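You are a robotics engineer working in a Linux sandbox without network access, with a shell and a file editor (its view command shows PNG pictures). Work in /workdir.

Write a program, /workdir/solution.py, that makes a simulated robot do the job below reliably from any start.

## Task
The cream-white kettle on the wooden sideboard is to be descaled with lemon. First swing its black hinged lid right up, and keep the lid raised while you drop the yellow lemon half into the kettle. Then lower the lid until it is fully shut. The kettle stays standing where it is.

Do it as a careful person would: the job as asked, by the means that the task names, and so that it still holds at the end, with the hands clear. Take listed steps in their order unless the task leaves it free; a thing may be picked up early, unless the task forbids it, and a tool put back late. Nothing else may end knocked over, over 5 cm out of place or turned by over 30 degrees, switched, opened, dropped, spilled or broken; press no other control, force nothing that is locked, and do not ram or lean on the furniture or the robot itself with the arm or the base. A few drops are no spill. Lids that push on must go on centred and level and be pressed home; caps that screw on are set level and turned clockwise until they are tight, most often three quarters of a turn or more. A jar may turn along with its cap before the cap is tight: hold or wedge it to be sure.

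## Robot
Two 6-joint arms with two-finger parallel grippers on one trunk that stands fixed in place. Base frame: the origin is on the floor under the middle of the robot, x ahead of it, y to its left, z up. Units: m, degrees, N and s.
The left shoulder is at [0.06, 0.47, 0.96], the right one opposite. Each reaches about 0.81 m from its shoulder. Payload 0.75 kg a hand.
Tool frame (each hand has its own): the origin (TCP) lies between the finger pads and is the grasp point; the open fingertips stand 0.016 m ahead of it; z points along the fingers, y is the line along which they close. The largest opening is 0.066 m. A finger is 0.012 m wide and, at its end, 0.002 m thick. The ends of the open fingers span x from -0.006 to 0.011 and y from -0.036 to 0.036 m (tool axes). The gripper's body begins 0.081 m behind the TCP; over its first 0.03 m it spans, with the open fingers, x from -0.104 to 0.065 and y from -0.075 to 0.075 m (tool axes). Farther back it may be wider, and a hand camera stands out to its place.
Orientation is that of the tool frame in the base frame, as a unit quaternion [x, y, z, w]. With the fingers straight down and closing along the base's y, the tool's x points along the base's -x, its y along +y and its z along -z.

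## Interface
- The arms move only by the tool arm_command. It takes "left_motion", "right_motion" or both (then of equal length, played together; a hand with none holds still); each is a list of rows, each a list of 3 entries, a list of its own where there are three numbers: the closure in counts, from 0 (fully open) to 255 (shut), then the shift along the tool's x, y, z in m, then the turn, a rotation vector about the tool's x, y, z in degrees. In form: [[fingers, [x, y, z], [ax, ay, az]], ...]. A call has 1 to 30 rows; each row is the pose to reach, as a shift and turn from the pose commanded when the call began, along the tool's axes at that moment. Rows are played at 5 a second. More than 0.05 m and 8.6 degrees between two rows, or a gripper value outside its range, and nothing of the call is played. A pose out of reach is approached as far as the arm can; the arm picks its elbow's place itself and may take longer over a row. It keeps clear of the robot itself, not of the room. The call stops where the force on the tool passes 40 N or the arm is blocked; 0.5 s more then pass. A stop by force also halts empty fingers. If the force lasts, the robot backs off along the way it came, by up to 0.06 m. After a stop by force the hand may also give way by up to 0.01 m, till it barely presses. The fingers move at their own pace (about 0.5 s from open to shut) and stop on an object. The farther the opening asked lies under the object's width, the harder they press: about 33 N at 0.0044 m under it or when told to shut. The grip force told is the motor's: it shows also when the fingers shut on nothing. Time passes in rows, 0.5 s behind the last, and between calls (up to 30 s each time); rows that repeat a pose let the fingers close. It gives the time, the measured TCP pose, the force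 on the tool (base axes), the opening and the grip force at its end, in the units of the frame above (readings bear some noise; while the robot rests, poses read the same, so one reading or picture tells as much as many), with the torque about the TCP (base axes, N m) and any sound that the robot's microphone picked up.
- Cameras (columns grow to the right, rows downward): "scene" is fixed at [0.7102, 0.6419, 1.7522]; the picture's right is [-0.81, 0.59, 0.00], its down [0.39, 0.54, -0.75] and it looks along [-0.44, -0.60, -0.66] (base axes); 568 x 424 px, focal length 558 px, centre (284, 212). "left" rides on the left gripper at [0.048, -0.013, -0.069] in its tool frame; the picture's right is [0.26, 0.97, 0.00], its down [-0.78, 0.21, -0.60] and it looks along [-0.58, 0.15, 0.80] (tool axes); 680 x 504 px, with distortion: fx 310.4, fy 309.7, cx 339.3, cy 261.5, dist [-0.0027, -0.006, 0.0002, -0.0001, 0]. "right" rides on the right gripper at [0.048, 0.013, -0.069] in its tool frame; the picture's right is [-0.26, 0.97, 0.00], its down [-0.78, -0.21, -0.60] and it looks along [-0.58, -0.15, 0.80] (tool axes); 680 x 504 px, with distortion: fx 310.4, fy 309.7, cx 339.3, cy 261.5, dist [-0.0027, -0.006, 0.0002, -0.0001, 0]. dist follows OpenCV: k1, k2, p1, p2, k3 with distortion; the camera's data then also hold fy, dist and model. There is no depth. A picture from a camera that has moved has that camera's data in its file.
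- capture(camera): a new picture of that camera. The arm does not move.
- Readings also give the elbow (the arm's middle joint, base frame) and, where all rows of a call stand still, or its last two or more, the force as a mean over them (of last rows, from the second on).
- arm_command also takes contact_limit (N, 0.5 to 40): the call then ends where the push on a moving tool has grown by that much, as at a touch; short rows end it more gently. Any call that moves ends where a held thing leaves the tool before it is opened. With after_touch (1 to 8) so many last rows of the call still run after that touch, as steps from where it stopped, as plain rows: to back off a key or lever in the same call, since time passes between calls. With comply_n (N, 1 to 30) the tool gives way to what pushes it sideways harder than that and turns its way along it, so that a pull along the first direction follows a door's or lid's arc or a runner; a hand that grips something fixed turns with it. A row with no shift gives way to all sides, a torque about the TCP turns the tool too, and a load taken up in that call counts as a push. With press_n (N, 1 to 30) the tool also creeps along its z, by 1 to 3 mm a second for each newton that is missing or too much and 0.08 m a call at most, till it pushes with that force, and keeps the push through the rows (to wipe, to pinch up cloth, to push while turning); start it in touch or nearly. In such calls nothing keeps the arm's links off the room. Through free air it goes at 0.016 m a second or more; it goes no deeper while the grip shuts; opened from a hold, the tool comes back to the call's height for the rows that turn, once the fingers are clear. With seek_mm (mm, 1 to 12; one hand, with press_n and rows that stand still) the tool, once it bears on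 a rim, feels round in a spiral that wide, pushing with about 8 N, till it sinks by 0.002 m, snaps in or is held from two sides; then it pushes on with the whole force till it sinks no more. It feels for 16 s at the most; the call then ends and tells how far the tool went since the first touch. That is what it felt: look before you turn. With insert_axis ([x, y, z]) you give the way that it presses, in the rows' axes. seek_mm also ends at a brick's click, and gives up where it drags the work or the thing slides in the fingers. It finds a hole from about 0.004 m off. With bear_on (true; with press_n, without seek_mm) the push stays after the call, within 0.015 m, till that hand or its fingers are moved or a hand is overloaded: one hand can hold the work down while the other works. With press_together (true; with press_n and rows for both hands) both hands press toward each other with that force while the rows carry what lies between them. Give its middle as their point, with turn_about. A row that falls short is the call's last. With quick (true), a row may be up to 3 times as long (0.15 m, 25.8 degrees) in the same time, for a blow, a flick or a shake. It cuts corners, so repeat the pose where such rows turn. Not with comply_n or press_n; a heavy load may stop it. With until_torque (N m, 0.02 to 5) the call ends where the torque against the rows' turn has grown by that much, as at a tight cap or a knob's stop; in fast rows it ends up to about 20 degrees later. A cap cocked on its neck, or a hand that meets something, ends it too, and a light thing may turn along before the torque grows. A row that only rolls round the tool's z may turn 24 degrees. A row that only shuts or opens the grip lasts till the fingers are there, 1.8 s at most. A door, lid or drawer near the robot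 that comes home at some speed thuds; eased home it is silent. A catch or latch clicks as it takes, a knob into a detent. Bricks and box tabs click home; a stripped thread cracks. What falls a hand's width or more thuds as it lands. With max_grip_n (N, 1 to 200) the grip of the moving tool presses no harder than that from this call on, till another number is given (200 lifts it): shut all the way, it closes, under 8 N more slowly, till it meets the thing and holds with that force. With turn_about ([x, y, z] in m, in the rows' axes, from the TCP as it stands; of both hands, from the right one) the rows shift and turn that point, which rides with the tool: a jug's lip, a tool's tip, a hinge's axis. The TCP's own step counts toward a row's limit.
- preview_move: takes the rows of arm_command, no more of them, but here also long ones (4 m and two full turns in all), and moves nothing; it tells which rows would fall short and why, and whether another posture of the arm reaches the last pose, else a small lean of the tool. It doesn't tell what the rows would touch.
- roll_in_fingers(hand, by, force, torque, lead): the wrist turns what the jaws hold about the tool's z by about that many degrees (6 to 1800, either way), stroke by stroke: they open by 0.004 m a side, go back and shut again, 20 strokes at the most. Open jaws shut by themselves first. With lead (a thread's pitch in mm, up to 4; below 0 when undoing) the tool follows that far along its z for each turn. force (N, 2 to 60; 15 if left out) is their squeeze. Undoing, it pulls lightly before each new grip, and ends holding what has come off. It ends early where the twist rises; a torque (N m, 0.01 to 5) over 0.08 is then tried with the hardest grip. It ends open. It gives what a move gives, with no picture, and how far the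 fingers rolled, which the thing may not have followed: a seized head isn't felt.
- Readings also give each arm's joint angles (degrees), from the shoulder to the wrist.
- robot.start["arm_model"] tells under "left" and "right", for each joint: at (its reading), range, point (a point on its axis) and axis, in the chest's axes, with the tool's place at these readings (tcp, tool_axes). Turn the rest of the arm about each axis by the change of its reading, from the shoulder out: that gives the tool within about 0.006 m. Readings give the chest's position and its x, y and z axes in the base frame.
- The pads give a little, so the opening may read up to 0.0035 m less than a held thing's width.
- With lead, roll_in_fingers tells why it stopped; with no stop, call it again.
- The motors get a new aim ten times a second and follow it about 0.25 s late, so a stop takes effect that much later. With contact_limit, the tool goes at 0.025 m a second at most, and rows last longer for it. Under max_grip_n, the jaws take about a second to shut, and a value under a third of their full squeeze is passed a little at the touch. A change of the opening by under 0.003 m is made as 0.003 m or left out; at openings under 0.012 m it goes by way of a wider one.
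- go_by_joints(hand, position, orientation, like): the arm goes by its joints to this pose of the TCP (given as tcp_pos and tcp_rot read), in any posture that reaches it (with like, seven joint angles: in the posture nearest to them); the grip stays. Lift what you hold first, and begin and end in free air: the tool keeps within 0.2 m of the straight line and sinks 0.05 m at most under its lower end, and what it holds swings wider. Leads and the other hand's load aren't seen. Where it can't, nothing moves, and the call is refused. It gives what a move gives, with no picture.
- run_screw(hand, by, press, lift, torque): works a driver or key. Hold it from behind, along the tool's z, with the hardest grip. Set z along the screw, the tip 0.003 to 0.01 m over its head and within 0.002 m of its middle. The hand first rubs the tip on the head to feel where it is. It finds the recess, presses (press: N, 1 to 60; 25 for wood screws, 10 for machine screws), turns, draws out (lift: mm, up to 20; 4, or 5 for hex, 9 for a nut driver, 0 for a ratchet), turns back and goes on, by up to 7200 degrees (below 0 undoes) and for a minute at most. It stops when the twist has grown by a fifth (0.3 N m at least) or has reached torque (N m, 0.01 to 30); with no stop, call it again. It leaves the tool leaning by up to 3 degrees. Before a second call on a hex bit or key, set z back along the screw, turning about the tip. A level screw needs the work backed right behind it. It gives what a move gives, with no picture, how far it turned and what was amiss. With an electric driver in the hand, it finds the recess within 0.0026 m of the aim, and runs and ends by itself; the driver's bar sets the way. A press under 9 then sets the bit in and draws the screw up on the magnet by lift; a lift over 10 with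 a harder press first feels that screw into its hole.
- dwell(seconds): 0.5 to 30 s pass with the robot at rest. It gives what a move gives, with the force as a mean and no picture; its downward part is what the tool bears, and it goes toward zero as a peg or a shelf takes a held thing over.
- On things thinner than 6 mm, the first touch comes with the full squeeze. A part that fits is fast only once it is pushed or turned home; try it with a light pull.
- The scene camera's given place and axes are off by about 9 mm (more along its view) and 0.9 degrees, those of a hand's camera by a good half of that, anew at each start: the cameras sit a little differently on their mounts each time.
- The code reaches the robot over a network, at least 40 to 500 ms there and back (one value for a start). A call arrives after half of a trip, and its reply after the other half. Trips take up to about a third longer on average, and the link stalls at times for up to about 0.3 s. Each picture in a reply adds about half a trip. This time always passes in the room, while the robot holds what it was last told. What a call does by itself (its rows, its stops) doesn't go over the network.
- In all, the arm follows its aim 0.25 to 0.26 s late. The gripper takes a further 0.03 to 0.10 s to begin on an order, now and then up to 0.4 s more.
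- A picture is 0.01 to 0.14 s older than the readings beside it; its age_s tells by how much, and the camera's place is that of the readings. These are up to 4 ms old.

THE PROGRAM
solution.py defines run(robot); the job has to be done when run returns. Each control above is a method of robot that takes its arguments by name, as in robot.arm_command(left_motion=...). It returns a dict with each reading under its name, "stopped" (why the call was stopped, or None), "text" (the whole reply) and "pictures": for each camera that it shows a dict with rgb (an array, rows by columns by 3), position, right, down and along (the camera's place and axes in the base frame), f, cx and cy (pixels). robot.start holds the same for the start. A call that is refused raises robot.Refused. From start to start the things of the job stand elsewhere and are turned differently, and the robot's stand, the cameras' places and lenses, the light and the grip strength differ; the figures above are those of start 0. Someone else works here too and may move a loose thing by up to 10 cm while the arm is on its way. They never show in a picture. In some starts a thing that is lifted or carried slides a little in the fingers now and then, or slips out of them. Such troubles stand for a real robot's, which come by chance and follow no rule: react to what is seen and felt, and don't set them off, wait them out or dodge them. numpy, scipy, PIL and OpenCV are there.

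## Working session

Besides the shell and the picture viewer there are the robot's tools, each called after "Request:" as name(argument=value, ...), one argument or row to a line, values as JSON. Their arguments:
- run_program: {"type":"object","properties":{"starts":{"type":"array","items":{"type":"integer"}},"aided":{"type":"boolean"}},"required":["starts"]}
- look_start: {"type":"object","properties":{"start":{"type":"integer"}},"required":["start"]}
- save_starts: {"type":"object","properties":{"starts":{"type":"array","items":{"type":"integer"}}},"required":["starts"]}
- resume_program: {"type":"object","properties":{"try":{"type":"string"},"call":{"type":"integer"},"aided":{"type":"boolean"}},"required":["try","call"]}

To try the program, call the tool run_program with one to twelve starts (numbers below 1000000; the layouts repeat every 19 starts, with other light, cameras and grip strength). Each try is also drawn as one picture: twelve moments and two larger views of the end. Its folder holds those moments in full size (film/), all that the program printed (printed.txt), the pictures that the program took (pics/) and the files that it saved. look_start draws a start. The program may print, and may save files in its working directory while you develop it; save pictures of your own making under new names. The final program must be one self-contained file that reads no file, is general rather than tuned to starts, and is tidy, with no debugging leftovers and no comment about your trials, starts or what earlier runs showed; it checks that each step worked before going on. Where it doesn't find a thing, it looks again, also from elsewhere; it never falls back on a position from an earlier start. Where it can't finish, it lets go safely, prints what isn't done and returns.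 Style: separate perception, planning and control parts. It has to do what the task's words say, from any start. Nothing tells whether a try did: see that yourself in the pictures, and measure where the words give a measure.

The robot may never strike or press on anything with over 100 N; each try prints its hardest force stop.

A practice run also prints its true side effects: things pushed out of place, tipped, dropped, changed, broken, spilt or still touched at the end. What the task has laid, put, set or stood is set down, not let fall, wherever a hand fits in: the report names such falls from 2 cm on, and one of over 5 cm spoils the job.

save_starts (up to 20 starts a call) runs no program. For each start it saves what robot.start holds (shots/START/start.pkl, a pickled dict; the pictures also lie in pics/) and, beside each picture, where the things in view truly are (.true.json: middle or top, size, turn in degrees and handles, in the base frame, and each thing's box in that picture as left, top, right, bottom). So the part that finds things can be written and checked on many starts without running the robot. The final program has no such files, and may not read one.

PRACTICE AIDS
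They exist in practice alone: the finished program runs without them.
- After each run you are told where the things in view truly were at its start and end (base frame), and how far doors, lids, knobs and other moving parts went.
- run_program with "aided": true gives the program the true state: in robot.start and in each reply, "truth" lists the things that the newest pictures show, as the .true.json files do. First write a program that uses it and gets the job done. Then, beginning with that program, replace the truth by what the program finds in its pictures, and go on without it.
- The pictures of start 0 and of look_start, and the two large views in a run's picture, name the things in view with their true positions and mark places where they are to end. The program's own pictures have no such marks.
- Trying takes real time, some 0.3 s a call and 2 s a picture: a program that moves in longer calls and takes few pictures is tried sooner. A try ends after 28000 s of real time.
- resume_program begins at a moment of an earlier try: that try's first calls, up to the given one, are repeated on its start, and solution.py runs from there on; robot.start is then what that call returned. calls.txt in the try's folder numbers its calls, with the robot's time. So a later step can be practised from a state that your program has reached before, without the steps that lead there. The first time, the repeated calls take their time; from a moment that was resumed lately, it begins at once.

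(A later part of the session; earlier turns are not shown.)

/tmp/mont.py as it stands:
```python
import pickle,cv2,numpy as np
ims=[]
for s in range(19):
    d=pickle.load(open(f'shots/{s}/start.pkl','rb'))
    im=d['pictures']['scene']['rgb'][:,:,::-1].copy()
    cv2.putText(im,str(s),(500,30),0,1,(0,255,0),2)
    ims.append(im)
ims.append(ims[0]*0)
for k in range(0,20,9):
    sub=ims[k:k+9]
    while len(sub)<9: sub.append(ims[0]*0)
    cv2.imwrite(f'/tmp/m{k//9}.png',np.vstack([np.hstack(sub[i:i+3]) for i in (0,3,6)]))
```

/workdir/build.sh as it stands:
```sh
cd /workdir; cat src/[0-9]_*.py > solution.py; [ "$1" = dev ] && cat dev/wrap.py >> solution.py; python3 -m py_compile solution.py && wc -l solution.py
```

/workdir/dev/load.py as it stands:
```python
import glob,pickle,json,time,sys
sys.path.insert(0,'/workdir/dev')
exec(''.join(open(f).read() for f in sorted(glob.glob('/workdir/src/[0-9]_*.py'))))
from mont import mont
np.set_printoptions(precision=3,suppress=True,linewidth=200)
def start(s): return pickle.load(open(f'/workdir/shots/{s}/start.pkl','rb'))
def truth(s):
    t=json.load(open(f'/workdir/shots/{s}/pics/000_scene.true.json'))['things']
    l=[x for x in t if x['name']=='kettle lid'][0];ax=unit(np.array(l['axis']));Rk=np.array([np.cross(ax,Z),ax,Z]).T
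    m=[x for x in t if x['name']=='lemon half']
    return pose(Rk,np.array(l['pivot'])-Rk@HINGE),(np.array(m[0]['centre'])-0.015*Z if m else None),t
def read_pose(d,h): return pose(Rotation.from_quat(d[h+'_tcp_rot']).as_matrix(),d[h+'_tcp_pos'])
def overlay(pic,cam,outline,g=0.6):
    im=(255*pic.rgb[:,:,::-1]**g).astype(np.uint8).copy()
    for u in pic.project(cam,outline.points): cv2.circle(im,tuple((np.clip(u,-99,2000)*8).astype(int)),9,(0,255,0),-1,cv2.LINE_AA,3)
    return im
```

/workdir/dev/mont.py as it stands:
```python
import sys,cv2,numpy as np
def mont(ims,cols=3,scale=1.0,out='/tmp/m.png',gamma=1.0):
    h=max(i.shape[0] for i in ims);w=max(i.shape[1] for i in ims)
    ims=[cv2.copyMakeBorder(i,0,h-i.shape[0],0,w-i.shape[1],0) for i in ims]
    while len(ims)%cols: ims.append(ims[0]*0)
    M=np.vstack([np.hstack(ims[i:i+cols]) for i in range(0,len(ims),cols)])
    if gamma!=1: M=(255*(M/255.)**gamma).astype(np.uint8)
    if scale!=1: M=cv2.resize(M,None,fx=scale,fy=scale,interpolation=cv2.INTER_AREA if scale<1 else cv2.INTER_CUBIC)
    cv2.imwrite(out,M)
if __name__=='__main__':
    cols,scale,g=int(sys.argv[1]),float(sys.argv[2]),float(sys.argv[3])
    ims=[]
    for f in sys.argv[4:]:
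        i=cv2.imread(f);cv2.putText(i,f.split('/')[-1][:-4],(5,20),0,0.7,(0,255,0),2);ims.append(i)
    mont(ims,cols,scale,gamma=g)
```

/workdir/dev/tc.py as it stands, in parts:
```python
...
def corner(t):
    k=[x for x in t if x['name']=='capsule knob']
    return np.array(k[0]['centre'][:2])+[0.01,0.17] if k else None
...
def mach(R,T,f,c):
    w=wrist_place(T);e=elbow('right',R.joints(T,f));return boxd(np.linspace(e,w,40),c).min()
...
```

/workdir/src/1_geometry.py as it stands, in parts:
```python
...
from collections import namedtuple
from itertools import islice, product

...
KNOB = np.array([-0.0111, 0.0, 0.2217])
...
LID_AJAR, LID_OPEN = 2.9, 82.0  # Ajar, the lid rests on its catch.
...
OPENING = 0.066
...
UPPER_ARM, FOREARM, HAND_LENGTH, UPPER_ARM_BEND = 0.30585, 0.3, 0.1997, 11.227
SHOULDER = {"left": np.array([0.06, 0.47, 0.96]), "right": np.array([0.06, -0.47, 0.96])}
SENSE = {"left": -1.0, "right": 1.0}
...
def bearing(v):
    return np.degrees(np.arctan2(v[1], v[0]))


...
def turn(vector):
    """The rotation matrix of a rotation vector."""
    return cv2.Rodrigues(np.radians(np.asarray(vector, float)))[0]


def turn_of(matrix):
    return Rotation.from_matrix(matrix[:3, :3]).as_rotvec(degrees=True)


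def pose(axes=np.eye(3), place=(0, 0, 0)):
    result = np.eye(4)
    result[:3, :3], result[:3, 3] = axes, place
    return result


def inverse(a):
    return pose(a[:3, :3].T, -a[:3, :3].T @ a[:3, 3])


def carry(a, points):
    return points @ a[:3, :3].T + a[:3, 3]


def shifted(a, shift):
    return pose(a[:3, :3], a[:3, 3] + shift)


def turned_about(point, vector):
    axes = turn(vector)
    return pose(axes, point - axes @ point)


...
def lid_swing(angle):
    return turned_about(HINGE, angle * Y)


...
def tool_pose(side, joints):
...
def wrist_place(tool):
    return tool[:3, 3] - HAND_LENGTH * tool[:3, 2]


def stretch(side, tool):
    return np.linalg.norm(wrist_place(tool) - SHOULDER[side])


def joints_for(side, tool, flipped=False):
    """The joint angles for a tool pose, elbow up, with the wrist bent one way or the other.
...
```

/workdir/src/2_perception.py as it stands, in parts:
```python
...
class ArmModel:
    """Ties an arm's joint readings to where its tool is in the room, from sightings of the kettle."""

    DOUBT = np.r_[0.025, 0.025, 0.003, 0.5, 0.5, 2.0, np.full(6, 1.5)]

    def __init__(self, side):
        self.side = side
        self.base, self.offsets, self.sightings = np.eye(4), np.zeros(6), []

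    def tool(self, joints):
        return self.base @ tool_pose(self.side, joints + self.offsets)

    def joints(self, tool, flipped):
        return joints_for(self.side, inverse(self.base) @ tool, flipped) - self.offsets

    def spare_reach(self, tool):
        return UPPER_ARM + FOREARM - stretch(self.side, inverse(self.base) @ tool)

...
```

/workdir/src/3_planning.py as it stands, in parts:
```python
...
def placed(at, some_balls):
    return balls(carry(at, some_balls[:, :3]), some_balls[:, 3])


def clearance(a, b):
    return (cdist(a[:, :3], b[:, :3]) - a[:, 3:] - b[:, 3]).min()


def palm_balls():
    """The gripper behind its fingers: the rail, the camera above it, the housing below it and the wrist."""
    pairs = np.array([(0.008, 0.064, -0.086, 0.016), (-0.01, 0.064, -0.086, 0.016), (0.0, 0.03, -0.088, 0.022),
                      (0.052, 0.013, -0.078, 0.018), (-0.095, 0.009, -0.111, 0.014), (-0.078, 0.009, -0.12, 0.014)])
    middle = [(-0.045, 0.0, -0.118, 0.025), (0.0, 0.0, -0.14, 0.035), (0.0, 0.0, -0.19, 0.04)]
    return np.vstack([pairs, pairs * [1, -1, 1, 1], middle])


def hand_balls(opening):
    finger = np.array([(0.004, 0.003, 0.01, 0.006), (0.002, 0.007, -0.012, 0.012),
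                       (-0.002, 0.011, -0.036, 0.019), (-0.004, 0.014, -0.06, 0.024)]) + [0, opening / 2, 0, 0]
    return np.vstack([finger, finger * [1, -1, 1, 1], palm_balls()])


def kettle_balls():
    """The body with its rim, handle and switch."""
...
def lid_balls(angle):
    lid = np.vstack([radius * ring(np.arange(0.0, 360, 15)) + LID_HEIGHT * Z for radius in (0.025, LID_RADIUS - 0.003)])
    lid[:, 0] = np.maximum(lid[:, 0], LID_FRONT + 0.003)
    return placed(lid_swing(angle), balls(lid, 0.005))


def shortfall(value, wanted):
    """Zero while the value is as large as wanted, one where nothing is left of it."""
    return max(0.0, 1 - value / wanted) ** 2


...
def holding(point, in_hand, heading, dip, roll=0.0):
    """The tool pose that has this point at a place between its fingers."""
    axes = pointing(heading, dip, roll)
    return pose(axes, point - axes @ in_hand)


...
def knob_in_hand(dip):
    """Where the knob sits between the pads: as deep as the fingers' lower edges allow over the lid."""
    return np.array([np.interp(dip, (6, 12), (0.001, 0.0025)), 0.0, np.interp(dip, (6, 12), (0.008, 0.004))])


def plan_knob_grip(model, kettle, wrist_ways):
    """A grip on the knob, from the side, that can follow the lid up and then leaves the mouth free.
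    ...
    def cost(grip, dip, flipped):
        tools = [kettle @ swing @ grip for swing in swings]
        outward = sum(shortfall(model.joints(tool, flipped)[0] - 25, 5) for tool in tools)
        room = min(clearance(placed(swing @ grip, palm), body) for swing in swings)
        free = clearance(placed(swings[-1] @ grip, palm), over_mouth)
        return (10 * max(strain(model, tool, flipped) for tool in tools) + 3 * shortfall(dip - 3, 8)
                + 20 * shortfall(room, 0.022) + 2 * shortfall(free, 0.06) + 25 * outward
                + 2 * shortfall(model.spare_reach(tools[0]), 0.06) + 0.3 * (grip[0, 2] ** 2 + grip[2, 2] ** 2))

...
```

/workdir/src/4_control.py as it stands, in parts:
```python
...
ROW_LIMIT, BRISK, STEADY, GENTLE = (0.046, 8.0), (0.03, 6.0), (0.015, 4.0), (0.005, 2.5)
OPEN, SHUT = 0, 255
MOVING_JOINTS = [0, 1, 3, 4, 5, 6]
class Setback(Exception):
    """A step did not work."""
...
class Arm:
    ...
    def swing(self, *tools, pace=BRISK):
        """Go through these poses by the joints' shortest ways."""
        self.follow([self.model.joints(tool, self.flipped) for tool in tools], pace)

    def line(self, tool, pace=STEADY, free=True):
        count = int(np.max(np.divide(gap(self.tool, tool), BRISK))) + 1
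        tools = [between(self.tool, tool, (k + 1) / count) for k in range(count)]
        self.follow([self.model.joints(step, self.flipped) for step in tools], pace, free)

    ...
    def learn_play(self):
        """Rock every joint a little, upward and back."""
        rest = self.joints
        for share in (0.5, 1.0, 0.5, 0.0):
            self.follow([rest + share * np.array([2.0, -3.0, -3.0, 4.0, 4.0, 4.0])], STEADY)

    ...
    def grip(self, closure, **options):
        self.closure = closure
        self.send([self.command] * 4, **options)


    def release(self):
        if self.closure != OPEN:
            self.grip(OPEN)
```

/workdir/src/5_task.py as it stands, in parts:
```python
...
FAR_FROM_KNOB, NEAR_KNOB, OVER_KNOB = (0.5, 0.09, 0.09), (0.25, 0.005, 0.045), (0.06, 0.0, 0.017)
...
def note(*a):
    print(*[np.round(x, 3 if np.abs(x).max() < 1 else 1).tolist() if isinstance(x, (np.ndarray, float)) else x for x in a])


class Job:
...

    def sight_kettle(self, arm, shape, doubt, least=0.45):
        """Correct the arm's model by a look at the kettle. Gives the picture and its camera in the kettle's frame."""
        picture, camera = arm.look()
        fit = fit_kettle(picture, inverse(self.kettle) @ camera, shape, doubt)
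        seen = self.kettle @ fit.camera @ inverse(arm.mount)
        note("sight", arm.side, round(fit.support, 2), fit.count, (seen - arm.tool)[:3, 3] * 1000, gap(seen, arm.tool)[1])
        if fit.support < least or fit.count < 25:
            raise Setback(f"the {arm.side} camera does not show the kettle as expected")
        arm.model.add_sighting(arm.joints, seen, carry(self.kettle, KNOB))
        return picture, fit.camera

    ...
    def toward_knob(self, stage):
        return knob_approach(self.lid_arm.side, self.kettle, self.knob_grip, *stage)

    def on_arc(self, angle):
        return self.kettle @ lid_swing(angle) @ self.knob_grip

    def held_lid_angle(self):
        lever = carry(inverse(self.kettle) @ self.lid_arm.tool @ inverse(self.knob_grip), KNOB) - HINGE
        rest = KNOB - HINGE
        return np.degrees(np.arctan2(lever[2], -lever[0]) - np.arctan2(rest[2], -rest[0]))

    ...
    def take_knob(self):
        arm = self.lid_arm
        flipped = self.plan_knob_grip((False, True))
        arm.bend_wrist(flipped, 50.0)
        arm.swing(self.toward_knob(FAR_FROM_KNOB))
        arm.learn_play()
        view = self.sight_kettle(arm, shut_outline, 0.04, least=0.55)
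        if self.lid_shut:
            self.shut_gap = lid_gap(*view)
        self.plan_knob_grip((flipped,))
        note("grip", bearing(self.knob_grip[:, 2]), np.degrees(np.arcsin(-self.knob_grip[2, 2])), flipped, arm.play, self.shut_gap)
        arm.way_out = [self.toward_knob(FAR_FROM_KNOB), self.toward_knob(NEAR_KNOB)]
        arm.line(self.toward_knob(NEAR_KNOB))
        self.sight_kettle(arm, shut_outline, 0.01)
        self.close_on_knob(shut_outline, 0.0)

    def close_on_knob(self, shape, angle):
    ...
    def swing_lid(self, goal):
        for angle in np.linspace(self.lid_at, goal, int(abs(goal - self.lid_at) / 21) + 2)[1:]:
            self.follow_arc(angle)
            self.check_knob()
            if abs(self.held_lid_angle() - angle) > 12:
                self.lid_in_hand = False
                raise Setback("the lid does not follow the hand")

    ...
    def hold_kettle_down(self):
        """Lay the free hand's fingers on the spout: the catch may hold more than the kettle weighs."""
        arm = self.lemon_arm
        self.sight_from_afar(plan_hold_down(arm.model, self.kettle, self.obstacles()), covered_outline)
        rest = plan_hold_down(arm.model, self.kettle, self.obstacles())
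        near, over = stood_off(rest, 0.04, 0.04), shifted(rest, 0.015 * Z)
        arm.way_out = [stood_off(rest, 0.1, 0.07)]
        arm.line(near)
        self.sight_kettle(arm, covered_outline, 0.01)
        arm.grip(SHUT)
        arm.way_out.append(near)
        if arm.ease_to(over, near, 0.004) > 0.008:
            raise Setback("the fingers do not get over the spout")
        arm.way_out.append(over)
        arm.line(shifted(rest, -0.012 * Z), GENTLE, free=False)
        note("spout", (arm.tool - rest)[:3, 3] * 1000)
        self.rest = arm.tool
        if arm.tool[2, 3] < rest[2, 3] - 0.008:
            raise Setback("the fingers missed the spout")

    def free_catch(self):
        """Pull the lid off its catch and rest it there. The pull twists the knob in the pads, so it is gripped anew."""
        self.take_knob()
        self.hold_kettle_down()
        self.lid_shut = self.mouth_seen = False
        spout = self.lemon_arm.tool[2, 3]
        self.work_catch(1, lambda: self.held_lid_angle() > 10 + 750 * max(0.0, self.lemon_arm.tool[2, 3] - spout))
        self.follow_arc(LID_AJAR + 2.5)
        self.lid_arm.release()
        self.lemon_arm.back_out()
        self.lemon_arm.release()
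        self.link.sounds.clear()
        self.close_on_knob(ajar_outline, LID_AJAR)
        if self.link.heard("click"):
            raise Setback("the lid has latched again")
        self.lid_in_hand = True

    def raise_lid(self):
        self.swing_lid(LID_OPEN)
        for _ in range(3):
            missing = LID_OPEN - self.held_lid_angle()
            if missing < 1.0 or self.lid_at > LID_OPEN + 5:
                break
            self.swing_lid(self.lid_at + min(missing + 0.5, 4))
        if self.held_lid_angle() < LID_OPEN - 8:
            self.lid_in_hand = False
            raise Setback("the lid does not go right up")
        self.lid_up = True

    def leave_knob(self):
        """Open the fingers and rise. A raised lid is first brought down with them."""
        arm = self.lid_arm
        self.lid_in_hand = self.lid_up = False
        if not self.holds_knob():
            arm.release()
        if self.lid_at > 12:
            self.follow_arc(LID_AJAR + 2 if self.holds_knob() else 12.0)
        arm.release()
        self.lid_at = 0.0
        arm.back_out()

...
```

View /workdir/runs/013_start1/film.png

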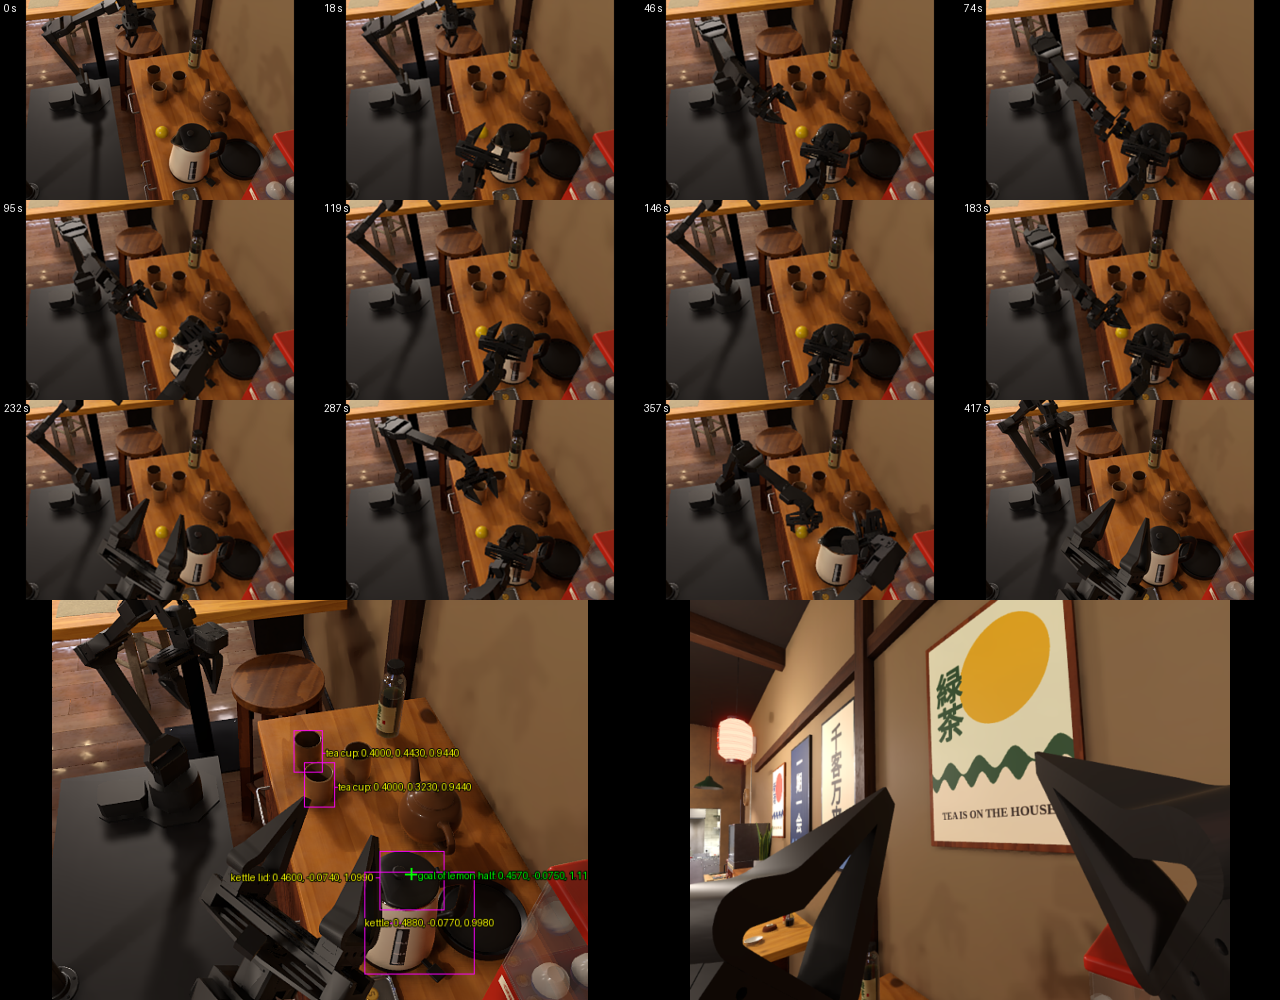

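```bash
cd /workdir; cat > dev/jc.py <<'E'
from load import *
run=sys.argv[1];log=pickle.load(open(glob.glob(f'/workdir/runs/{run}*/log.pkl')[0],'rb'))
a,b=int(sys.argv[2]),int(sys.argv[3])
cmd={h:read_pose(log[0][2],h) for h in ('left','right')}
for i,(n,kw,r) in enumerate(log):
    if n=='go_by_joints': cmd[kw['hand']]=pose(Rotation.from_quat(kw['orientation']).as_matrix(),kw['position'])
    if n!='arm_command': continue
    h='left' if 'left_motion' in kw else 'right'
    row=kw[h+'_motion'][-1];cmd[h]=cmd[h]@pose(turn(row[2]),row[1])
    if r['stopped']: cmd[h]=read_pose(r,h)
    if a<=i<=b:
        j=np.array(r[h+'_joint angles'])[MOVING_JOINTS];c=joints_for(h,cmd[h],j[4]<0)
        print(i,h[0],j,'c-j',(c-j).round(1),'F',r[h+'_force'],[l for l in r['text'].split('\n') if 'short' in l or 'clear' in l or 'limit' in l])
E
python3 dev/jc.py 013_start1 47 56; python3 - <<'E'
import pickle
log=pickle.load(open('/workdir/runs/013_start1/log.pkl','rb'))
print(log[51][2]['text']);print(log[52][2]['text'])
print([ (j['range']) for j in log[0][2]['arm_model']['right']['joints']] if 'joints' in log[0][2]['arm_model']['right'] else log[0][2]['arm_model']['right'])
E
```

```text
47 r [  40.4    1.9  108.6  -51.6  -18.9 -126.4] c-j [-0.1 -0.3 -0.   0.4  0.1  0. ] F [-1.9, 2.1, 5.5] []
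48 r [  37.8    2.9   95.4 -112.2  -22.1  -49.8] c-j [-0.4 -0.3 -0.8 -0.2 -0.2  1.2] F [-11.3, -3.0, -5.6] []
49 r [  33.9    9.2   78.2 -130.9  -40.9  -13.8] c-j [-0.7  0.1 -0.9  0.2 -0.5  0.6] F [-14.3, -2.9, -5.3] []
50 r [  29.6   21.    56.  -131.8  -61.5    8.2] c-j [-0.6  0.1 -1.1  0.5 -0.7  0.8] F [-19.5, -7.3, -9.1] []
51 r [  25.6   41.1   20.5 -126.4  -83.1   32.3] c-j [-0.2 -0.3  0.  -0.8 -0.9  1. ] F [18.1, 9.4, 17.6] []
52 r [  25.4   41.5   20.1 -124.6  -84.7   35. ] c-j [-0.7  0.   0.4 -0.8 -0.9  0.7] F [-0.6, 5.4, 7.2] []
53 l [  26.1  -36.5   85.   -49.3   37.4 -127.8] c-j [-1.6 -0.3 -0.7  1.8 -0.8 -1.1] F [-0.1, -3.5, -5.0] []
54 l [  25.8  -36.5   85.   -49.    37.3 -127.8] c-j [-1.3 -0.3 -0.7  1.5 -0.7 -1.1] F [0.2, -3.6, -3.3] []
55 r [  34.5    8.6   82.1 -128.4  -37.9  -19.1] c-j [ 0.1 -2.4  0.2  0.9  0.8 -1.3] F [15.4, 9.5, 5.3] []
56 r [  39.7    2.3  107.1  -57.5  -16.7 -117.3] c-j [ 0.9 -1.1  0.4  0.6 -0.8 -1.8] F [7.4, 2.9, 4.3] []
time: 100.3
left_tcp_pos: [0.2823, 0.0126, 1.1853]
left_tcp_rot: [0.763, -0.34, 0.514, 0.196]
left_force: [1.9, -7.1, 0.4]
left_ft_torque: [0.02, -0.01, -0.05]
left_grip_width: 0.066
left_grasp_force: 0.1
left_joint angles: [74.2, -3.6, 0.0, 93.4, -48.6, 36.9, -128.5]
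left_elbow: [0.071, 0.431, 1.2629]
right_tcp_pos: [0.517, -0.0738, 1.1971]
right_tcp_rot: [0.854, 0.034, 0.021, -0.519]
right_force: [18.1, 9.4, 17.6]
right_ft_torque: [-0.28, -0.02, 0.27]
right_grip_width: 0.0228
right_grasp_force: 29.8
right_joint angles: [25.6, 41.1, 0.0, 20.5, -126.4, -83.1, 32.3]
right_elbow: [0.278, -0.3649, 1.1469]
right joints allow a turn about the tool's z of: [140.0, -210.0]
chest position: [-0.0002, 0.0001, 0.96]
chest axes: [[1.0, 0.0, 0.0001], [0.0, 1.0, -0.0001], [-0.0001, 0.0001, 1.0]]
time: 101.6
left_tcp_pos: [0.2823, 0.0127, 1.1855]
left_tcp_rot: [0.763, -0.34, 0.513, 0.197]
left_force: [2.6, -6.1, 0.3]
left_ft_torque: [-0.01, -0.07, -0.05]
left_grip_width: 0.066
left_grasp_force: 0.1
left_joint angles: [74.2, -3.6, 0.0, 93.4, -48.6, 36.9, -128.5]
left_elbow: [0.071, 0.431, 1.2629]
right_tcp_pos: [0.5108, -0.0741, 1.1971]
right_tcp_rot: [0.852, 0.022, -0.008, -0.522]
right_force: [-0.6, 5.4, 7.2]
right_ft_torque: [0.25, -0.37, -0.29]
right_grip_width: 0.0222
right_grasp_force: 30.1
right_joint angles: [25.4, 41.5, 0.0, 20.1, -124.6, -84.7, 35.0]
right_elbow: [0.2799, -0.3649, 1.1452]
right joints allow a turn about the tool's z of: [140.0, -210.0]
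chest position: [-0.0002, 0.0002, 0.96]
chest axes: [[1.0, 0.0, 0.0001], [0.0, 1.0, -0.0002], [-0.0001, 0.0002, 1.0]]
{'at': [-0.09, -19.24, 0.0, 90.79, 0.11, 108.88, 0.07], 'range': [[-175.0, 175.0], [-104.0, 70.0], [0.0, 0.0], [2.0, 178.0], [-175.0, 175.0], [-105.0, 126.0], [-175.0, 175.0]], 'point': [[0.06, -0.47, -0.0481], [0.06, -0.47, 0.0], [0.06, -0.47, 0.0], [0.0174, -0.4699, 0.3029], [0.2071, -0.4702, 0.3662], [0.3019, -0.4704, 0.3978], [0.3012, -0.4702, 0.2931]], 'axis': [[0.0, 0.0, 1.0], [0.0015, 1.0, 0.0], [0.0, 0.0, 0.0], [0.0015, 1.0, 0.0], [0.9486, -0.0014, 0.3166], [0.0009, 1.0, 0.0018], [-0.0074, 0.0018, -1.0]], 'slides': [False, False, False, False, False, False, False], 'tcp': [0.3005, -0.47, 0.1981], 'tool_axes': [[-1.0, 0.0029, 0.0066], [0.0029, 1.0, 0.0017], [-0.0066, 0.0018, -1.0]]}
```

```bash
cd /workdir; cat dev/mkreplay.py; sed -n 45,60p runs/013_start1/calls.txt | cut -c1-120; python3 dev/jc.py 013_start1 11 18;  python3 dev/jc.py 013_start1 30 47 | grep ' r '
```

```text
import sys,pickle,glob
run,a,b=sys.argv[1],int(sys.argv[2]),int(sys.argv[3])
log=pickle.load(open(f'/workdir/runs/{run}/log.pkl','rb'))
calls=[kw['right_motion'] for n,kw,r in log[a:b+1] if n=='arm_command' and 'right_motion' in kw]
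s=open('/workdir/src/1_geometry.py').read()+f'''
CALLS={calls!r}
def run(robot):
    k=0
    for rows in CALLS:
        prev=np.eye(4)
        for j,(g,p,r) in enumerate(rows[:-1]):
            T=pose(turn(r),p);d=inverse(prev)@T;prev=T;k+=1
            r=robot.arm_command(right_motion=[[g,d[:3,3].tolist(),turn_of(d).tolist()]])
            if k>12 and k%3: continue
            t=robot.capture(camera='scene')['truth'];t=t['things'] if isinstance(t,dict) else t
            t={{x['name']:x for x in t}};l=t.get('kettle lid',{{}})
            if k==1: print(l)
            print(k,r['right_tcp_pos'],r['right_force'][2],r['right_grip_width'],r.get('heard'),[v for n,v in l.items() if n in('pivot','axis','at','angle','turned_to','now')],t.get('kettle',{{}}).get('centre'))
'''
open('/workdir/solution.py','w').write(s)
45 85.7 s arm_command
46 87.0 s arm_command
47 89.2 s arm_command
48 92.1 s arm_command
49 94.8 s arm_command
50 97.6 s arm_command
51 100.3 s arm_command
52 101.6 s arm_command
53 106.3 s arm_command
54 107.2 s arm_command
55 111.9 s arm_command
56 115.6 s arm_command
57 117.3 s arm_command
58 119.0 s arm_command
59 121.5 s arm_command
60 125.2 s arm_command
11 r [  41.2   -1.6  105.3  -56.2  -13.3 -122.6] c-j [-0.  -0.1 -0.9  1.6 -0.3 -1.3] F [-10.3, -8.9, -1.2] []
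13 r [  41.2    0.8  108.2  -46.7  -17.4 -132.5] c-j [-0.2 -0.2 -0.  -1.5 -0.5  1.4] F [1.4, 2.0, 6.1] []
15 r [  40.7    1.9  110.2  -45.4  -20.7 -135.2] c-j [-0.3 -0.1 -0.2 -0.9 -0.2  1.2] F [0.0, 2.2, 5.8] []
16 r [  40.9    1.2  107.6  -51.2  -17.5 -126.1] c-j [ 0.2 -2.  -0.8  0.5  0.1 -0.4] F [2.0, -1.9, -8.7] []
17 r [  40.6    1.9  109.7  -45.9  -19.8 -134. ] c-j [-0.3 -0.   0.   0.1 -0.7 -0.1] F [0.3, 3.1, 7.6] []
18 r [  40.6    2.   109.7  -45.9  -20.1 -134.1] c-j [-0.3 -0.1  0.   0.1 -0.4  0. ] F [-1.4, 2.6, 3.7] []
31 r [  40.4    1.9  108.2  -55.1  -18.  -121.1] c-j [-0.4 -1.9 -1.3 -0.6 -0.2  2. ] F [-5.0, -6.7, -10.2] []
32 r [  39.9    1.9  106.1  -68.6  -16.9 -103.4] c-j [-0.4 -2.  -1.5 -0.1  0.   0.7] F [-7.7, -7.5, -10.2] []
33 r [ 39.6   2.1 103.9 -82.3 -17.  -87. ] c-j [-0.6 -0.6 -1.7  0.4  0.1  0.4] F [-20.6, -13.5, -7.0] []
34 r [ 39.3   2.5 102.7 -86.6 -17.7 -82.1] c-j [-0.7 -0.8 -2.  -0.9 -0.1  2. ] F [-21.6, -14.3, -8.3] []
35 r [ 38.9   2.8 100.4 -93.3 -18.6 -71.8] c-j [-0.8 -0.8 -1.5 -0.7  0.  -0.4] F [-14.7, -7.4, -6.1] []
36 r [  40.     1.7  106.9  -60.8  -17.8 -114.3] c-j [ 0.3 -1.7  0.3  1.  -0.3 -1.6] F [13.1, 12.0, 2.3] []
37 r [  40.     1.6  107.3  -59.1  -18.  -116.6] c-j [ 0.3 -1.6 -0.1 -0.7 -0.1  0.7] F [9.9, 9.2, 1.4] []
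42 r [  40.8    0.6  108.   -50.2  -17.7 -129.4] c-j [ 0.3 -0.6  0.1  0.8 -0.2 -0.7] F [5.8, 4.3, 4.7] []
44 r [  40.5    1.7  108.5  -51.3  -18.5 -124.3] c-j [-0.2 -0.1  0.1  0.3 -0.5 -0.2] F [-0.1, 2.9, 5.3] []
45 r [  41.1    1.3  107.9  -48.6  -17.7 -131. ] c-j [ 0.2 -2.1 -0.8  0.8  0.  -0.5] F [1.6, -2.2, -6.9] []
46 r [  40.4    1.9  108.5  -50.6  -18.8 -127.4] c-j [-0.1 -0.3  0.1 -0.6 -0.   1. ] F [0.3, 3.3, 5.1] []
47 r [  40.4    1.9  108.6  -51.6  -18.9 -126.4] c-j [-0.1 -0.3 -0.   0.4  0.1  0. ] F [-1.9, 2.1, 5.5] []
```

Request:
save_starts(
  starts=[20,39,58,77,96,115,23,42,61,80,99,118],
)

```text
shots/20: start.pkl, pics/000_scene.true.json, pics/000_right.true.json, pics/000_left.true.json
shots/39: start.pkl, pics/000_scene.true.json, pics/000_right.true.json, pics/000_left.true.json
shots/58: start.pkl, pics/000_scene.true.json, pics/000_right.true.json, pics/000_left.true.json
shots/77: start.pkl, pics/000_scene.true.json, pics/000_right.true.json, pics/000_left.true.json
shots/96: start.pkl, pics/000_scene.true.json, pics/000_right.true.json, pics/000_left.true.json
shots/115: start.pkl, pics/000_scene.true.json, pics/000_right.true.json, pics/000_left.true.json
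shots/23: start.pkl, pics/000_scene.true.json, pics/000_right.true.json, pics/000_left.true.json
shots/42: start.pkl, pics/000_scene.true.json, pics/000_right.true.json, pics/000_left.true.json
shots/61: start.pkl, pics/000_scene.true.json, pics/000_right.true.json, pics/000_left.true.json
shots/80: start.pkl, pics/000_scene.true.json, pics/000_right.true.json, pics/000_left.true.json
shots/99: start.pkl, pics/000_scene.true.json, pics/000_right.true.json, pics/000_left.true.json
shots/118: start.pkl, pics/000_scene.true.json, pics/000_right.true.json, pics/000_left.true.json
```

```bash
cd /workdir/dev; cat > tc5.py <<'E'
from tc import *
R=ArmModel('right');palm=palm_balls()
for s in (1,20,39,58,77,96,115,4,23,42,61,80,99,118,0,16):
    K,L,t=truth(s);c=corner(t)
    if c is None: print(s,K[:2,3],bearing(K[:,0]),'no machine seen');continue
    out=[]
    for top in (82,78,74):
        best=None
        for h in range(50,100,2):
            g=holding(KNOB,knob_in_hand(6),h,6);T=K@lid_swing(top)@g
            if R.spare_reach(T)>0.004:
                m=round(1000*mach(R,T,True,c))
                if best is None or m>best[1]: best=(h,m,round(R.joints(T,True)[0]))
        out.append(best)
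    for h in (110,116,122):
        g=holding(KNOB,knob_in_hand(6),h,6);A=np.linspace(0,82,9);T=[K@lid_swing(a)@g for a in A]
        out.append((h,round(1000*min(mach(R,x,True,c) for x in T)),round(1000*min(R.spare_reach(x) for x in T)),round(1000*min(clearance(placed(lid_swing(a)@g,palm),kettle_balls()) for a in A))))
    print(s,K[:2,3].round(3),round(bearing(K[:,0])),c,out)
E
python3 tc5.py
```

```text
1 [ 0.43  -0.057] 0 [ 0.52 -0.29] [(60, 52, 27), (56, 66, 29), (50, 86, 31), (110, 29, 63, 27), (116, 35, 56, 26), (122, 40, 43, 17)]
20 [ 0.43  -0.057] 0 [ 0.52 -0.29] [(60, 52, 27), (56, 66, 29), (50, 86, 31), (110, 29, 63, 27), (116, 35, 56, 26), (122, 40, 43, 17)]
39 [ 0.43  -0.057] 0 [ 0.52 -0.29] [(60, 52, 27), (56, 66, 29), (50, 86, 31), (110, 29, 63, 27), (116, 35, 56, 26), (122, 40, 43, 17)]
58 [ 0.43  -0.057] 0 [ 0.52 -0.29] [(60, 52, 27), (56, 66, 29), (50, 86, 31), (110, 29, 63, 27), (116, 35, 56, 26), (122, 40, 43, 17)]
77 [ 0.43  -0.057] 0 [ 0.52 -0.29] [(60, 52, 27), (56, 66, 29), (50, 86, 31), (110, 29, 63, 27), (116, 35, 56, 26), (122, 40, 43, 17)]
96 [ 0.43  -0.057] 0 [ 0.52 -0.29] [(60, 52, 27), (56, 66, 29), (50, 86, 31), (110, 29, 63, 27), (116, 35, 56, 26), (122, 40, 43, 17)]
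115 [ 0.43  -0.057] 0 [ 0.52 -0.29] [(60, 52, 27), (56, 66, 29), (50, 86, 31), (110, 29, 63, 27), (116, 35, 56, 26), (122, 40, 43, 17)]
4 [ 0.43  -0.037] 0 [ 0.52 -0.29] [(64, 63, 29), (60, 75, 30), (54, 94, 32), (110, 46, 54, 27), (116, 51, 48, 26), (122, 56, 34, 17)]
23 [ 0.43  -0.037] 0 [ 0.52 -0.29] [(64, 63, 29), (60, 75, 30), (54, 94, 32), (110, 46, 54, 27), (116, 51, 48, 26), (122, 56, 34, 17)]
42 [ 0.43  -0.037] 0 [ 0.52 -0.29] [(64, 63, 29), (60, 75, 30), (54, 94, 32), (110, 46, 54, 27), (116, 51, 48, 26), (122, 56, 34, 17)]
61 [ 0.43  -0.037] 0 [ 0.52 -0.29] [(64, 63, 29), (60, 75, 30), (54, 94, 32), (110, 46, 54, 27), (116, 51, 48, 26), (122, 56, 34, 17)]
80 [ 0.43  -0.037] 0 [ 0.52 -0.29] [(64, 63, 29), (60, 75, 30), (54, 94, 32), (110, 46, 54, 27), (116, 51, 48, 26), (122, 56, 34, 17)]
99 [ 0.43  -0.037] 0 [ 0.52 -0.29] [(64, 63, 29), (60, 75, 30), (54, 94, 32), (110, 46, 54, 27), (116, 51, 48, 26), (122, 56, 34, 17)]
118 [ 0.43  -0.037] 0 [ 0.52 -0.29] [(64, 63, 29), (60, 75, 30), (54, 94, 32), (110, 46, 54, 27), (116, 51, 48, 26), (122, 56, 34, 17)]
0 [ 0.48  -0.012] 0 [ 0.57 -0.29] [None, None, None, (110, 68, 0, 27), (116, 74, -6, 26), (122, 78, -20, 17)]
16 [ 0.44  -0.003] -1 [ 0.57 -0.29] [(74, 99, 30), (70, 109, 31), (66, 122, 32), (110, 94, 34, 27), (116, 99, 27, 26), (122, 102, 14, 17)]
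```

```bash
cd /workdir; python3 - <<'E'
p='src/2_perception.py';s=open(p).read()
a=s.index('    DOUBT = np.r_');
s=s[:a]+'''    DOUBT = np.r_[0.015, 0.015, 0.003, 0.5, 0.5, 1.5, np.full(6, 2.0)]

    def __init__(self, side):
        self.side = side
        self.base, self.offsets, self.sightings = np.eye(4), np.zeros(6), []

    def tool(self, joints):
        return self.base @ tool_pose(self.side, joints + self.offsets)

    def joints(self, tool, flipped):
        return joints_for(self.side, inverse(self.base) @ tool, flipped) - self.offsets

    def spare_reach(self, tool):
        return UPPER_ARM + FOREARM - stretch(self.side, inverse(self.base) @ tool)

    def add_sighting(self, joints, tool, landmark):
        """Refit the model. It is made truest for the newest sightings, each at its landmark."""
        def adopt(scaled):
            values = scaled * self.DOUBT
            self.base, self.offsets = shifted(turned_about(landmark, values[3:6]), values[:3]), values[6:]

        def misfit(scaled):
            adopt(scaled)
            parts = [scaled]
            for age, (reading, seen, point) in enumerate(self.sightings):
                error = self.tool(reading) @ inverse(seen)
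                parts += [(carry(error, point) - point) / (0.0006 + 0.0007 * age), turn_of(error) / (0.7 + 0.2 * age)]
            return np.concatenate(parts)

        self.sightings.insert(0, (joints, tool, landmark))
        adopt(least_squares(misfit, np.full(12, 1e-3)).x)


'''
open(p,'w').write(s)

p='src/3_planning.py';s=open(p).read()
s=s.replace('''outward = sum(shortfall(model.joints(tool, flipped)[0] - 25, 5) for tool in tools)''','''outward = sum(shortfall(SENSE[model.side] * bearing(wrist_place(tool) - SHOULDER[model.side]) - 23, 6)
                      for tool in tools)''')
open(p,'w').write(s)

p='src/5_task.py';s=open(p).read()
s=s.replace('''    def sight_kettle(self, arm, shape, doubt, least=0.45):''','''    def sight_kettle(self, arm, shape, doubt, least=0.45, landmark=KNOB):''')
s=s.replace('''seen, carry(self.kettle, KNOB))''','''seen, carry(self.kettle, landmark))''')
s=s.replace('''        arm.learn_play()
        view = self''','''        arm.learn_play()
        arm.model.sightings.clear()
        view = self''')
s=s.replace('''        arm = self.lemon_arm
        for back, up in ((0.1, 0.07)''','''        arm = self.lemon_arm
        arm.model.sightings.clear()
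        for back, up in ((0.1, 0.07)''')
s=s.replace('''        self.link.sounds.clear()
        self.close_on_knob(ajar_outline, LID_AJAR)
''','''        self.rehearse_swing()
        self.link.sounds.clear()
        self.close_on_knob(ajar_outline, LID_AJAR)
''')
s=s.replace('''    def free_catch(self):''','''    def highest_lid_angle(self):
        angles = np.arange(LID_OPEN, LID_OPEN - 8, -0.5)
        return next((a for a in angles if self.lid_arm.model.spare_reach(self.on_arc(a)) > 0.002), angles[-1])

    def rehearse_swing(self):
        """Go through the lid's arc with the open hand and look at the kettle, for the arm reads falsely as it bends."""
        arm = self.lid_arm
        arm.model.sightings.clear()
        arm.line(self.toward_knob(OVER_KNOB), GENTLE)
        self.sight_kettle(arm, ajar_outline, 0.015)
        for angles in ((20, 30, 40), (50, 60, 70, self.highest_lid_angle() - 2)):
            arm.swing(*map(self.on_arc, angles), pace=STEADY)
            with suppress(Setback):
                self.sight_kettle(arm, ajar_outline, 0.015, landmark=carry(lid_swing(angles[-1]), KNOB))
        self.plan_knob_grip((arm.flipped,))
        note("grip", bearing(self.knob_grip[:, 2]), np.degrees(np.arcsin(-self.knob_grip[2, 2])), arm.model.offsets, self.highest_lid_angle())
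        arm.swing(*map(self.on_arc, (70, 60, 50, 40, 30)), self.toward_knob(NEAR_KNOB), pace=STEADY)

    def free_catch(self):''')
a=s.index('    def raise_lid');b=s.index('    def leave_knob')
s=s[:a]+'''    def raise_lid(self):
        self.swing_lid(self.highest_lid_angle())
        if self.held_lid_angle() < LID_OPEN - 10:
            self.lid_in_hand = False
            raise Setback("the lid does not go right up")
        self.lid_up = True

'''+s[b:]
open(p,'w').write(s)
p='src/1_geometry.py';s=open(p).read()
s=s.replace('from itertools','from contextlib import suppress\nfrom itertools')
open(p,'w').write(s)
E
sh build.sh dev; cd dev; cat > tc6.py <<'E'
from tc import *
R=ArmModel('right');palm=palm_balls()
for s in range(19):
    K,L,t=truth(s);c=corner(t)
    g,f=plan_knob_grip(R,K,(False,True))
    A=np.linspace(0,82,9);T=[K@lid_swing(a)@g for a in A]
    ob=np.vstack([kettle_balls(),lid_balls(3)])
    print(s,int(f),'hd',round(bearing(g[:,2])),round(np.degrees(np.arcsin(-g[2,2]))),'mach',round(1000*min(mach(R,x,f,c) for x in T)),'spare',round(1000*R.spare_reach(T[0])),round(1000*R.spare_reach(T[-1])),'open hand',[round(1000*clearance(placed(lid_swing(a)@g,hand_balls(OPENING)),ob)) for a in (20,40,60,80)])
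E
python3 tc6.py
```

```text
1501 solution.py
0 1 hd 104 6 mach 64 spare 49 0 open hand [6, 11, 16, 20]
1 1 hd 62 6 mach 49 spare 212 10 open hand [16, 31, 38, 42]
2 0 hd 90 12 mach 374 spare 106 186 open hand [10, 18, 23, 28]
3 0 hd 118 10 mach 373 spare 47 104 open hand [6, 9, 13, 9]
4 1 hd 68 6 mach 57 spare 193 13 open hand [15, 28, 36, 41]
5 0 hd 98 12 mach 364 spare 60 151 open hand [9, 15, 20, 24]
6 0 hd 98 12 mach 321 spare 59 148 open hand [9, 15, 20, 24]
7 1 hd 104 6 mach 118 spare 49 5 open hand [6, 11, 16, 20]
8 1 hd 90 12 mach 118 spare 151 56 open hand [10, 18, 23, 28]
9 1 hd 104 6 mach 117 spare 50 6 open hand [6, 11, 16, 20]
10 1 hd 104 6 mach 119 spare 47 4 open hand [6, 11, 16, 20]
11 0 hd 92 12 mach 452 spare 63 139 open hand [10, 17, 22, 27]
12 0 hd 116 12 mach 383 spare 49 117 open hand [7, 10, 14, 11]
13 0 hd 104 12 mach 339 spare 62 146 open hand [8, 13, 18, 20]
14 1 hd 90 12 mach 116 spare 118 28 open hand [10, 18, 23, 28]
15 1 hd 90 12 mach 104 spare 134 35 open hand [10, 18, 23, 28]
16 1 hd 108 10 mach 90 spare 62 21 open hand [7, 12, 15, 18]
17 0 hd 118 10 mach 401 spare 36 92 open hand [6, 9, 13, 9]
18 0 hd 90 12 mach 428 spare 60 157 open hand [10, 18, 23, 28]
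```

```bash
cd /workdir; python3 - <<'E'
p='src/5_task.py';s=open(p).read()
s=s.replace('''        for angles in ((20, 30, 40), (50, 60, 70, self.highest_lid_angle() - 2)):''','''        arm.line(self.toward_knob(NEAR_KNOB))
        arm.grip(NARROW)
        for angles in ((30, 40), (50, 60, 70, self.highest_lid_angle() - 2)):''')
s=s.replace('''self.toward_knob(NEAR_KNOB), pace=STEADY)
''','''self.toward_knob(NEAR_KNOB), pace=STEADY)
        arm.release()
''')
open(p,'w').write(s)
p='src/4_control.py';s=open(p).read()
s=s.replace('OPEN, SHUT = 0, 255','OPEN, NARROW, SHUT = 0, 170, 255')
open(p,'w').write(s)
E
sh build.sh dev
```

```text
1504 solution.py
```

Request:
run_program(
  starts=[1],
)

```text
start 1: the program ran to its end; ended at 221 s after 106 calls; force stops 0; side effects: none; picture: runs/015_start1/film.png
truly, at the start (base frame, m): kettle lid middle [0.433, -0.056, 1.099], turned to -0.0 degrees (shut 0.0, open 82.0); lemon half middle [0.365, 0.123, 0.915], turned -21.0 degrees; kettle middle [0.461, -0.057, 0.998], turned 0.0 degrees; tea cup middle [0.4, 0.443, 0.944], turned 0.0 degrees; capsule knob middle [0.51, -0.46, 1.02], turned to -0.0 degrees (shut 0.0, open 360.0); toy capsule middle [0.563, -0.451, 1.182], turned -1.0 degrees; toy capsule middle [0.562, -0.514, 1.182], turned 2.0 degrees; toy capsule middle [0.562, -0.39, 1.182], turned 0.0 degrees; tea cup middle [0.4, 0.323, 0.944], turned 5.0 degrees; toy capsule middle [0.562, -0.327, 1.182], turned 7.0 degrees; beer ticket key middle [0.436, -0.755, 1.17], slid to -0.0 (shut 0.0, open 0.004); tea cup middle [0.51, 0.373, 0.944], turned 0.0 degrees; toy capsule middle [0.621, -0.513, 1.182], turned 3.0 degrees; toy capsule middle [0.62, -0.39, 1.182], turned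 -4.0 degrees; brass token middle [0.38, -0.26, 0.905], turned -160.0 degrees; green tea bottle cap middle [0.64, 0.52, 1.111], turned -90.0 degrees
truly, at the end (base frame, m): kettle lid middle [0.434, -0.056, 1.099], turned to -0.0 degrees (shut 0.0, open 82.0); kettle middle [0.462, -0.056, 0.998], turned 2.0 degrees; tea cup middle [0.4, 0.323, 0.944], turned 5.0 degrees; tea cup middle [0.4, 0.443, 0.944], turned 0.0 degrees
truly, parts that move: kettle lid turns from 0 (shut) to 82 (open) degrees: -0 at the start, -0 to 82 on the way, -0 at the end; capsule knob turns from 0 (shut) to 360 (open) degrees: -0 at the start, -0 to -0 on the way, -0 at the end; beer ticket key slides from 0 (shut) to 4 (open) mm: -0 at the start, -0 to -0 on the way, -0 at the end; candle drawer slides from 0 (shut) to 320 (open) mm: 0 at the start, 0 to 0 on the way, 0 at the end; kettle switch turns from 0 (shut) to 14 (open) degrees: -0 at the start, -0 to -0 on the way, 0 at the end; guest stick drawer slides from 0 (shut) to 320 (open) mm: 0 at the start, 0 to 0 on the way, 0 at the end
kettle [0.421, -0.054] 0.063 0.851
lemons [0.354, 0.128, 0.898, 0.957]
sight right 0.83 121 [-33.6, 17.6, -6.1] 5.7
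grip 64.0 6.0 True [0.1, 0.7, 0.55, 0.35, 0.0, 0.0] 0.0
sight right 0.85 96 [2.3, -0.7, 0.8] 0.821
sight right 0.78 77 [-0.344, 0.712, -0.315] 0.316
ease [0.228, -0.832, 0.101] 0.457
knob 0.023 [-0.652, -0.238, 0.384]
sight left 0.83 68 [-5.0, 11.0, -5.5] 3.6
sight left 0.7 39 [6.5, 2.1, -0.6] 1.7
ease [-0.922, -0.387, -0.651] 0.045
spout [0.7, -0.8, -4.1]
catch 4 1.2 0.023 [0.0, 1.0, 1.0] 15 [1.0, 0.0, 1.0]
catch 8 2.6 0.022 [0.0, 1.0, 2.0] 17 [2.0, 1.0, 1.0]
catch 12 3.9 0.022 [1.0, 0.0, 3.0] 27 [2.0, 1.0, 1.0]
catch 16 5.3 0.022 [1.0, -0.0, 5.0] 28 [4.0, 2.0, 2.0]
catch 20 13.1 0.022 [0.0, -1.0, 5.0] 21 [4.0, 2.0, 1.0]
lid 5.4 6.2 0.021 [0.1, -0.7, -0.6] [-0.2, 0.8, -0.5] 13
sight right 0.64 63 [-0.3, 0.1, 1.5] 0.732
sight right 0.67 78 [1.5, -4.9, -9.9] 3.1
sight right 0.56 27 [-5.8, 3.5, -7.5] 0.473
grip 70.0 6.0 [2.4, 3.1, -3.1, -3.2, -1.8, 0.1] 82.0
sight right 0.64 63 [1.7, -3.1, 3.7] 1.1
ease [0.2, -1.2, -3.1] 1.1
ease [-0.7, 1.5, 2.5] 0.522
ease [1.1, -1.3, 0.5] 0.236
ease [-0.099, 0.515, 0.289] 0.293
knob 0.023 [0.429, -0.335, -0.19]
lid 22.7 21.9 0.023 [0.2, -0.7, 0.9] [0.0, -0.4, 0.5] 16
lid 42.4 41.4 0.023 [0.0, 0.1, 1.1] [0.2, -0.5, 0.9] 19
lid 62.2 60.9 0.023 [-0.3, 1.5, 1.7] [0.1, -0.8, 1.4] 22
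lid 82.0 80.8 0.023 [-0.9, 3.6, 2.7] [-0.4, -1.1, 1.0] 35
sight left 0.72 93 [-12.0, -4.4, 2.6] 0.744
lemons [0.358, 0.131, 0.904, 0.923]
lemons [0.358, 0.129, 0.904, 0.856]
lemons [0.357, 0.128, 0.905, 0.792]
ease [0.78, 0.7, 0.594] 0.657
lemon width 0.054
ease [1.0, 0.2, 1.9] 0.723
lemon width 0.052
dropped ['thud']
lemons
lemons
lid 62.2 61.9 0.023 [-0.3, 1.4, 1.2] [0.5, -0.3, 0.0] 27
lid 42.4 42.2 0.023 [-0.0, 0.3, -0.1] [0.2, -0.1, -0.4] 21
lid 22.7 22.9 0.023 [-0.4, 1.5, -0.9] [0.1, 0.0, -0.0] 15
lid 2.9 2.7 0.023 [-0.6, 1.9, -1.5] [-0.2, -0.0, 1.3] 14
catch -1 2.3 0.023 [-1.0, 2.0, -2.0] 12 
catch -5 0.1 0.023 [-1.0, 2.0, -2.0] 15 
catch -9 -0.9 0.023 [-1.0, 2.0, -3.0] 17 
lid 0.0 -0.4 0.023 [-0.3, 1.1, 0.3] [0.0, -0.2, -1.2] 9
sight right 0.85 138 [-4.9, 1.3, -8.1] 2.2
ajar -1.0 ['click']
```

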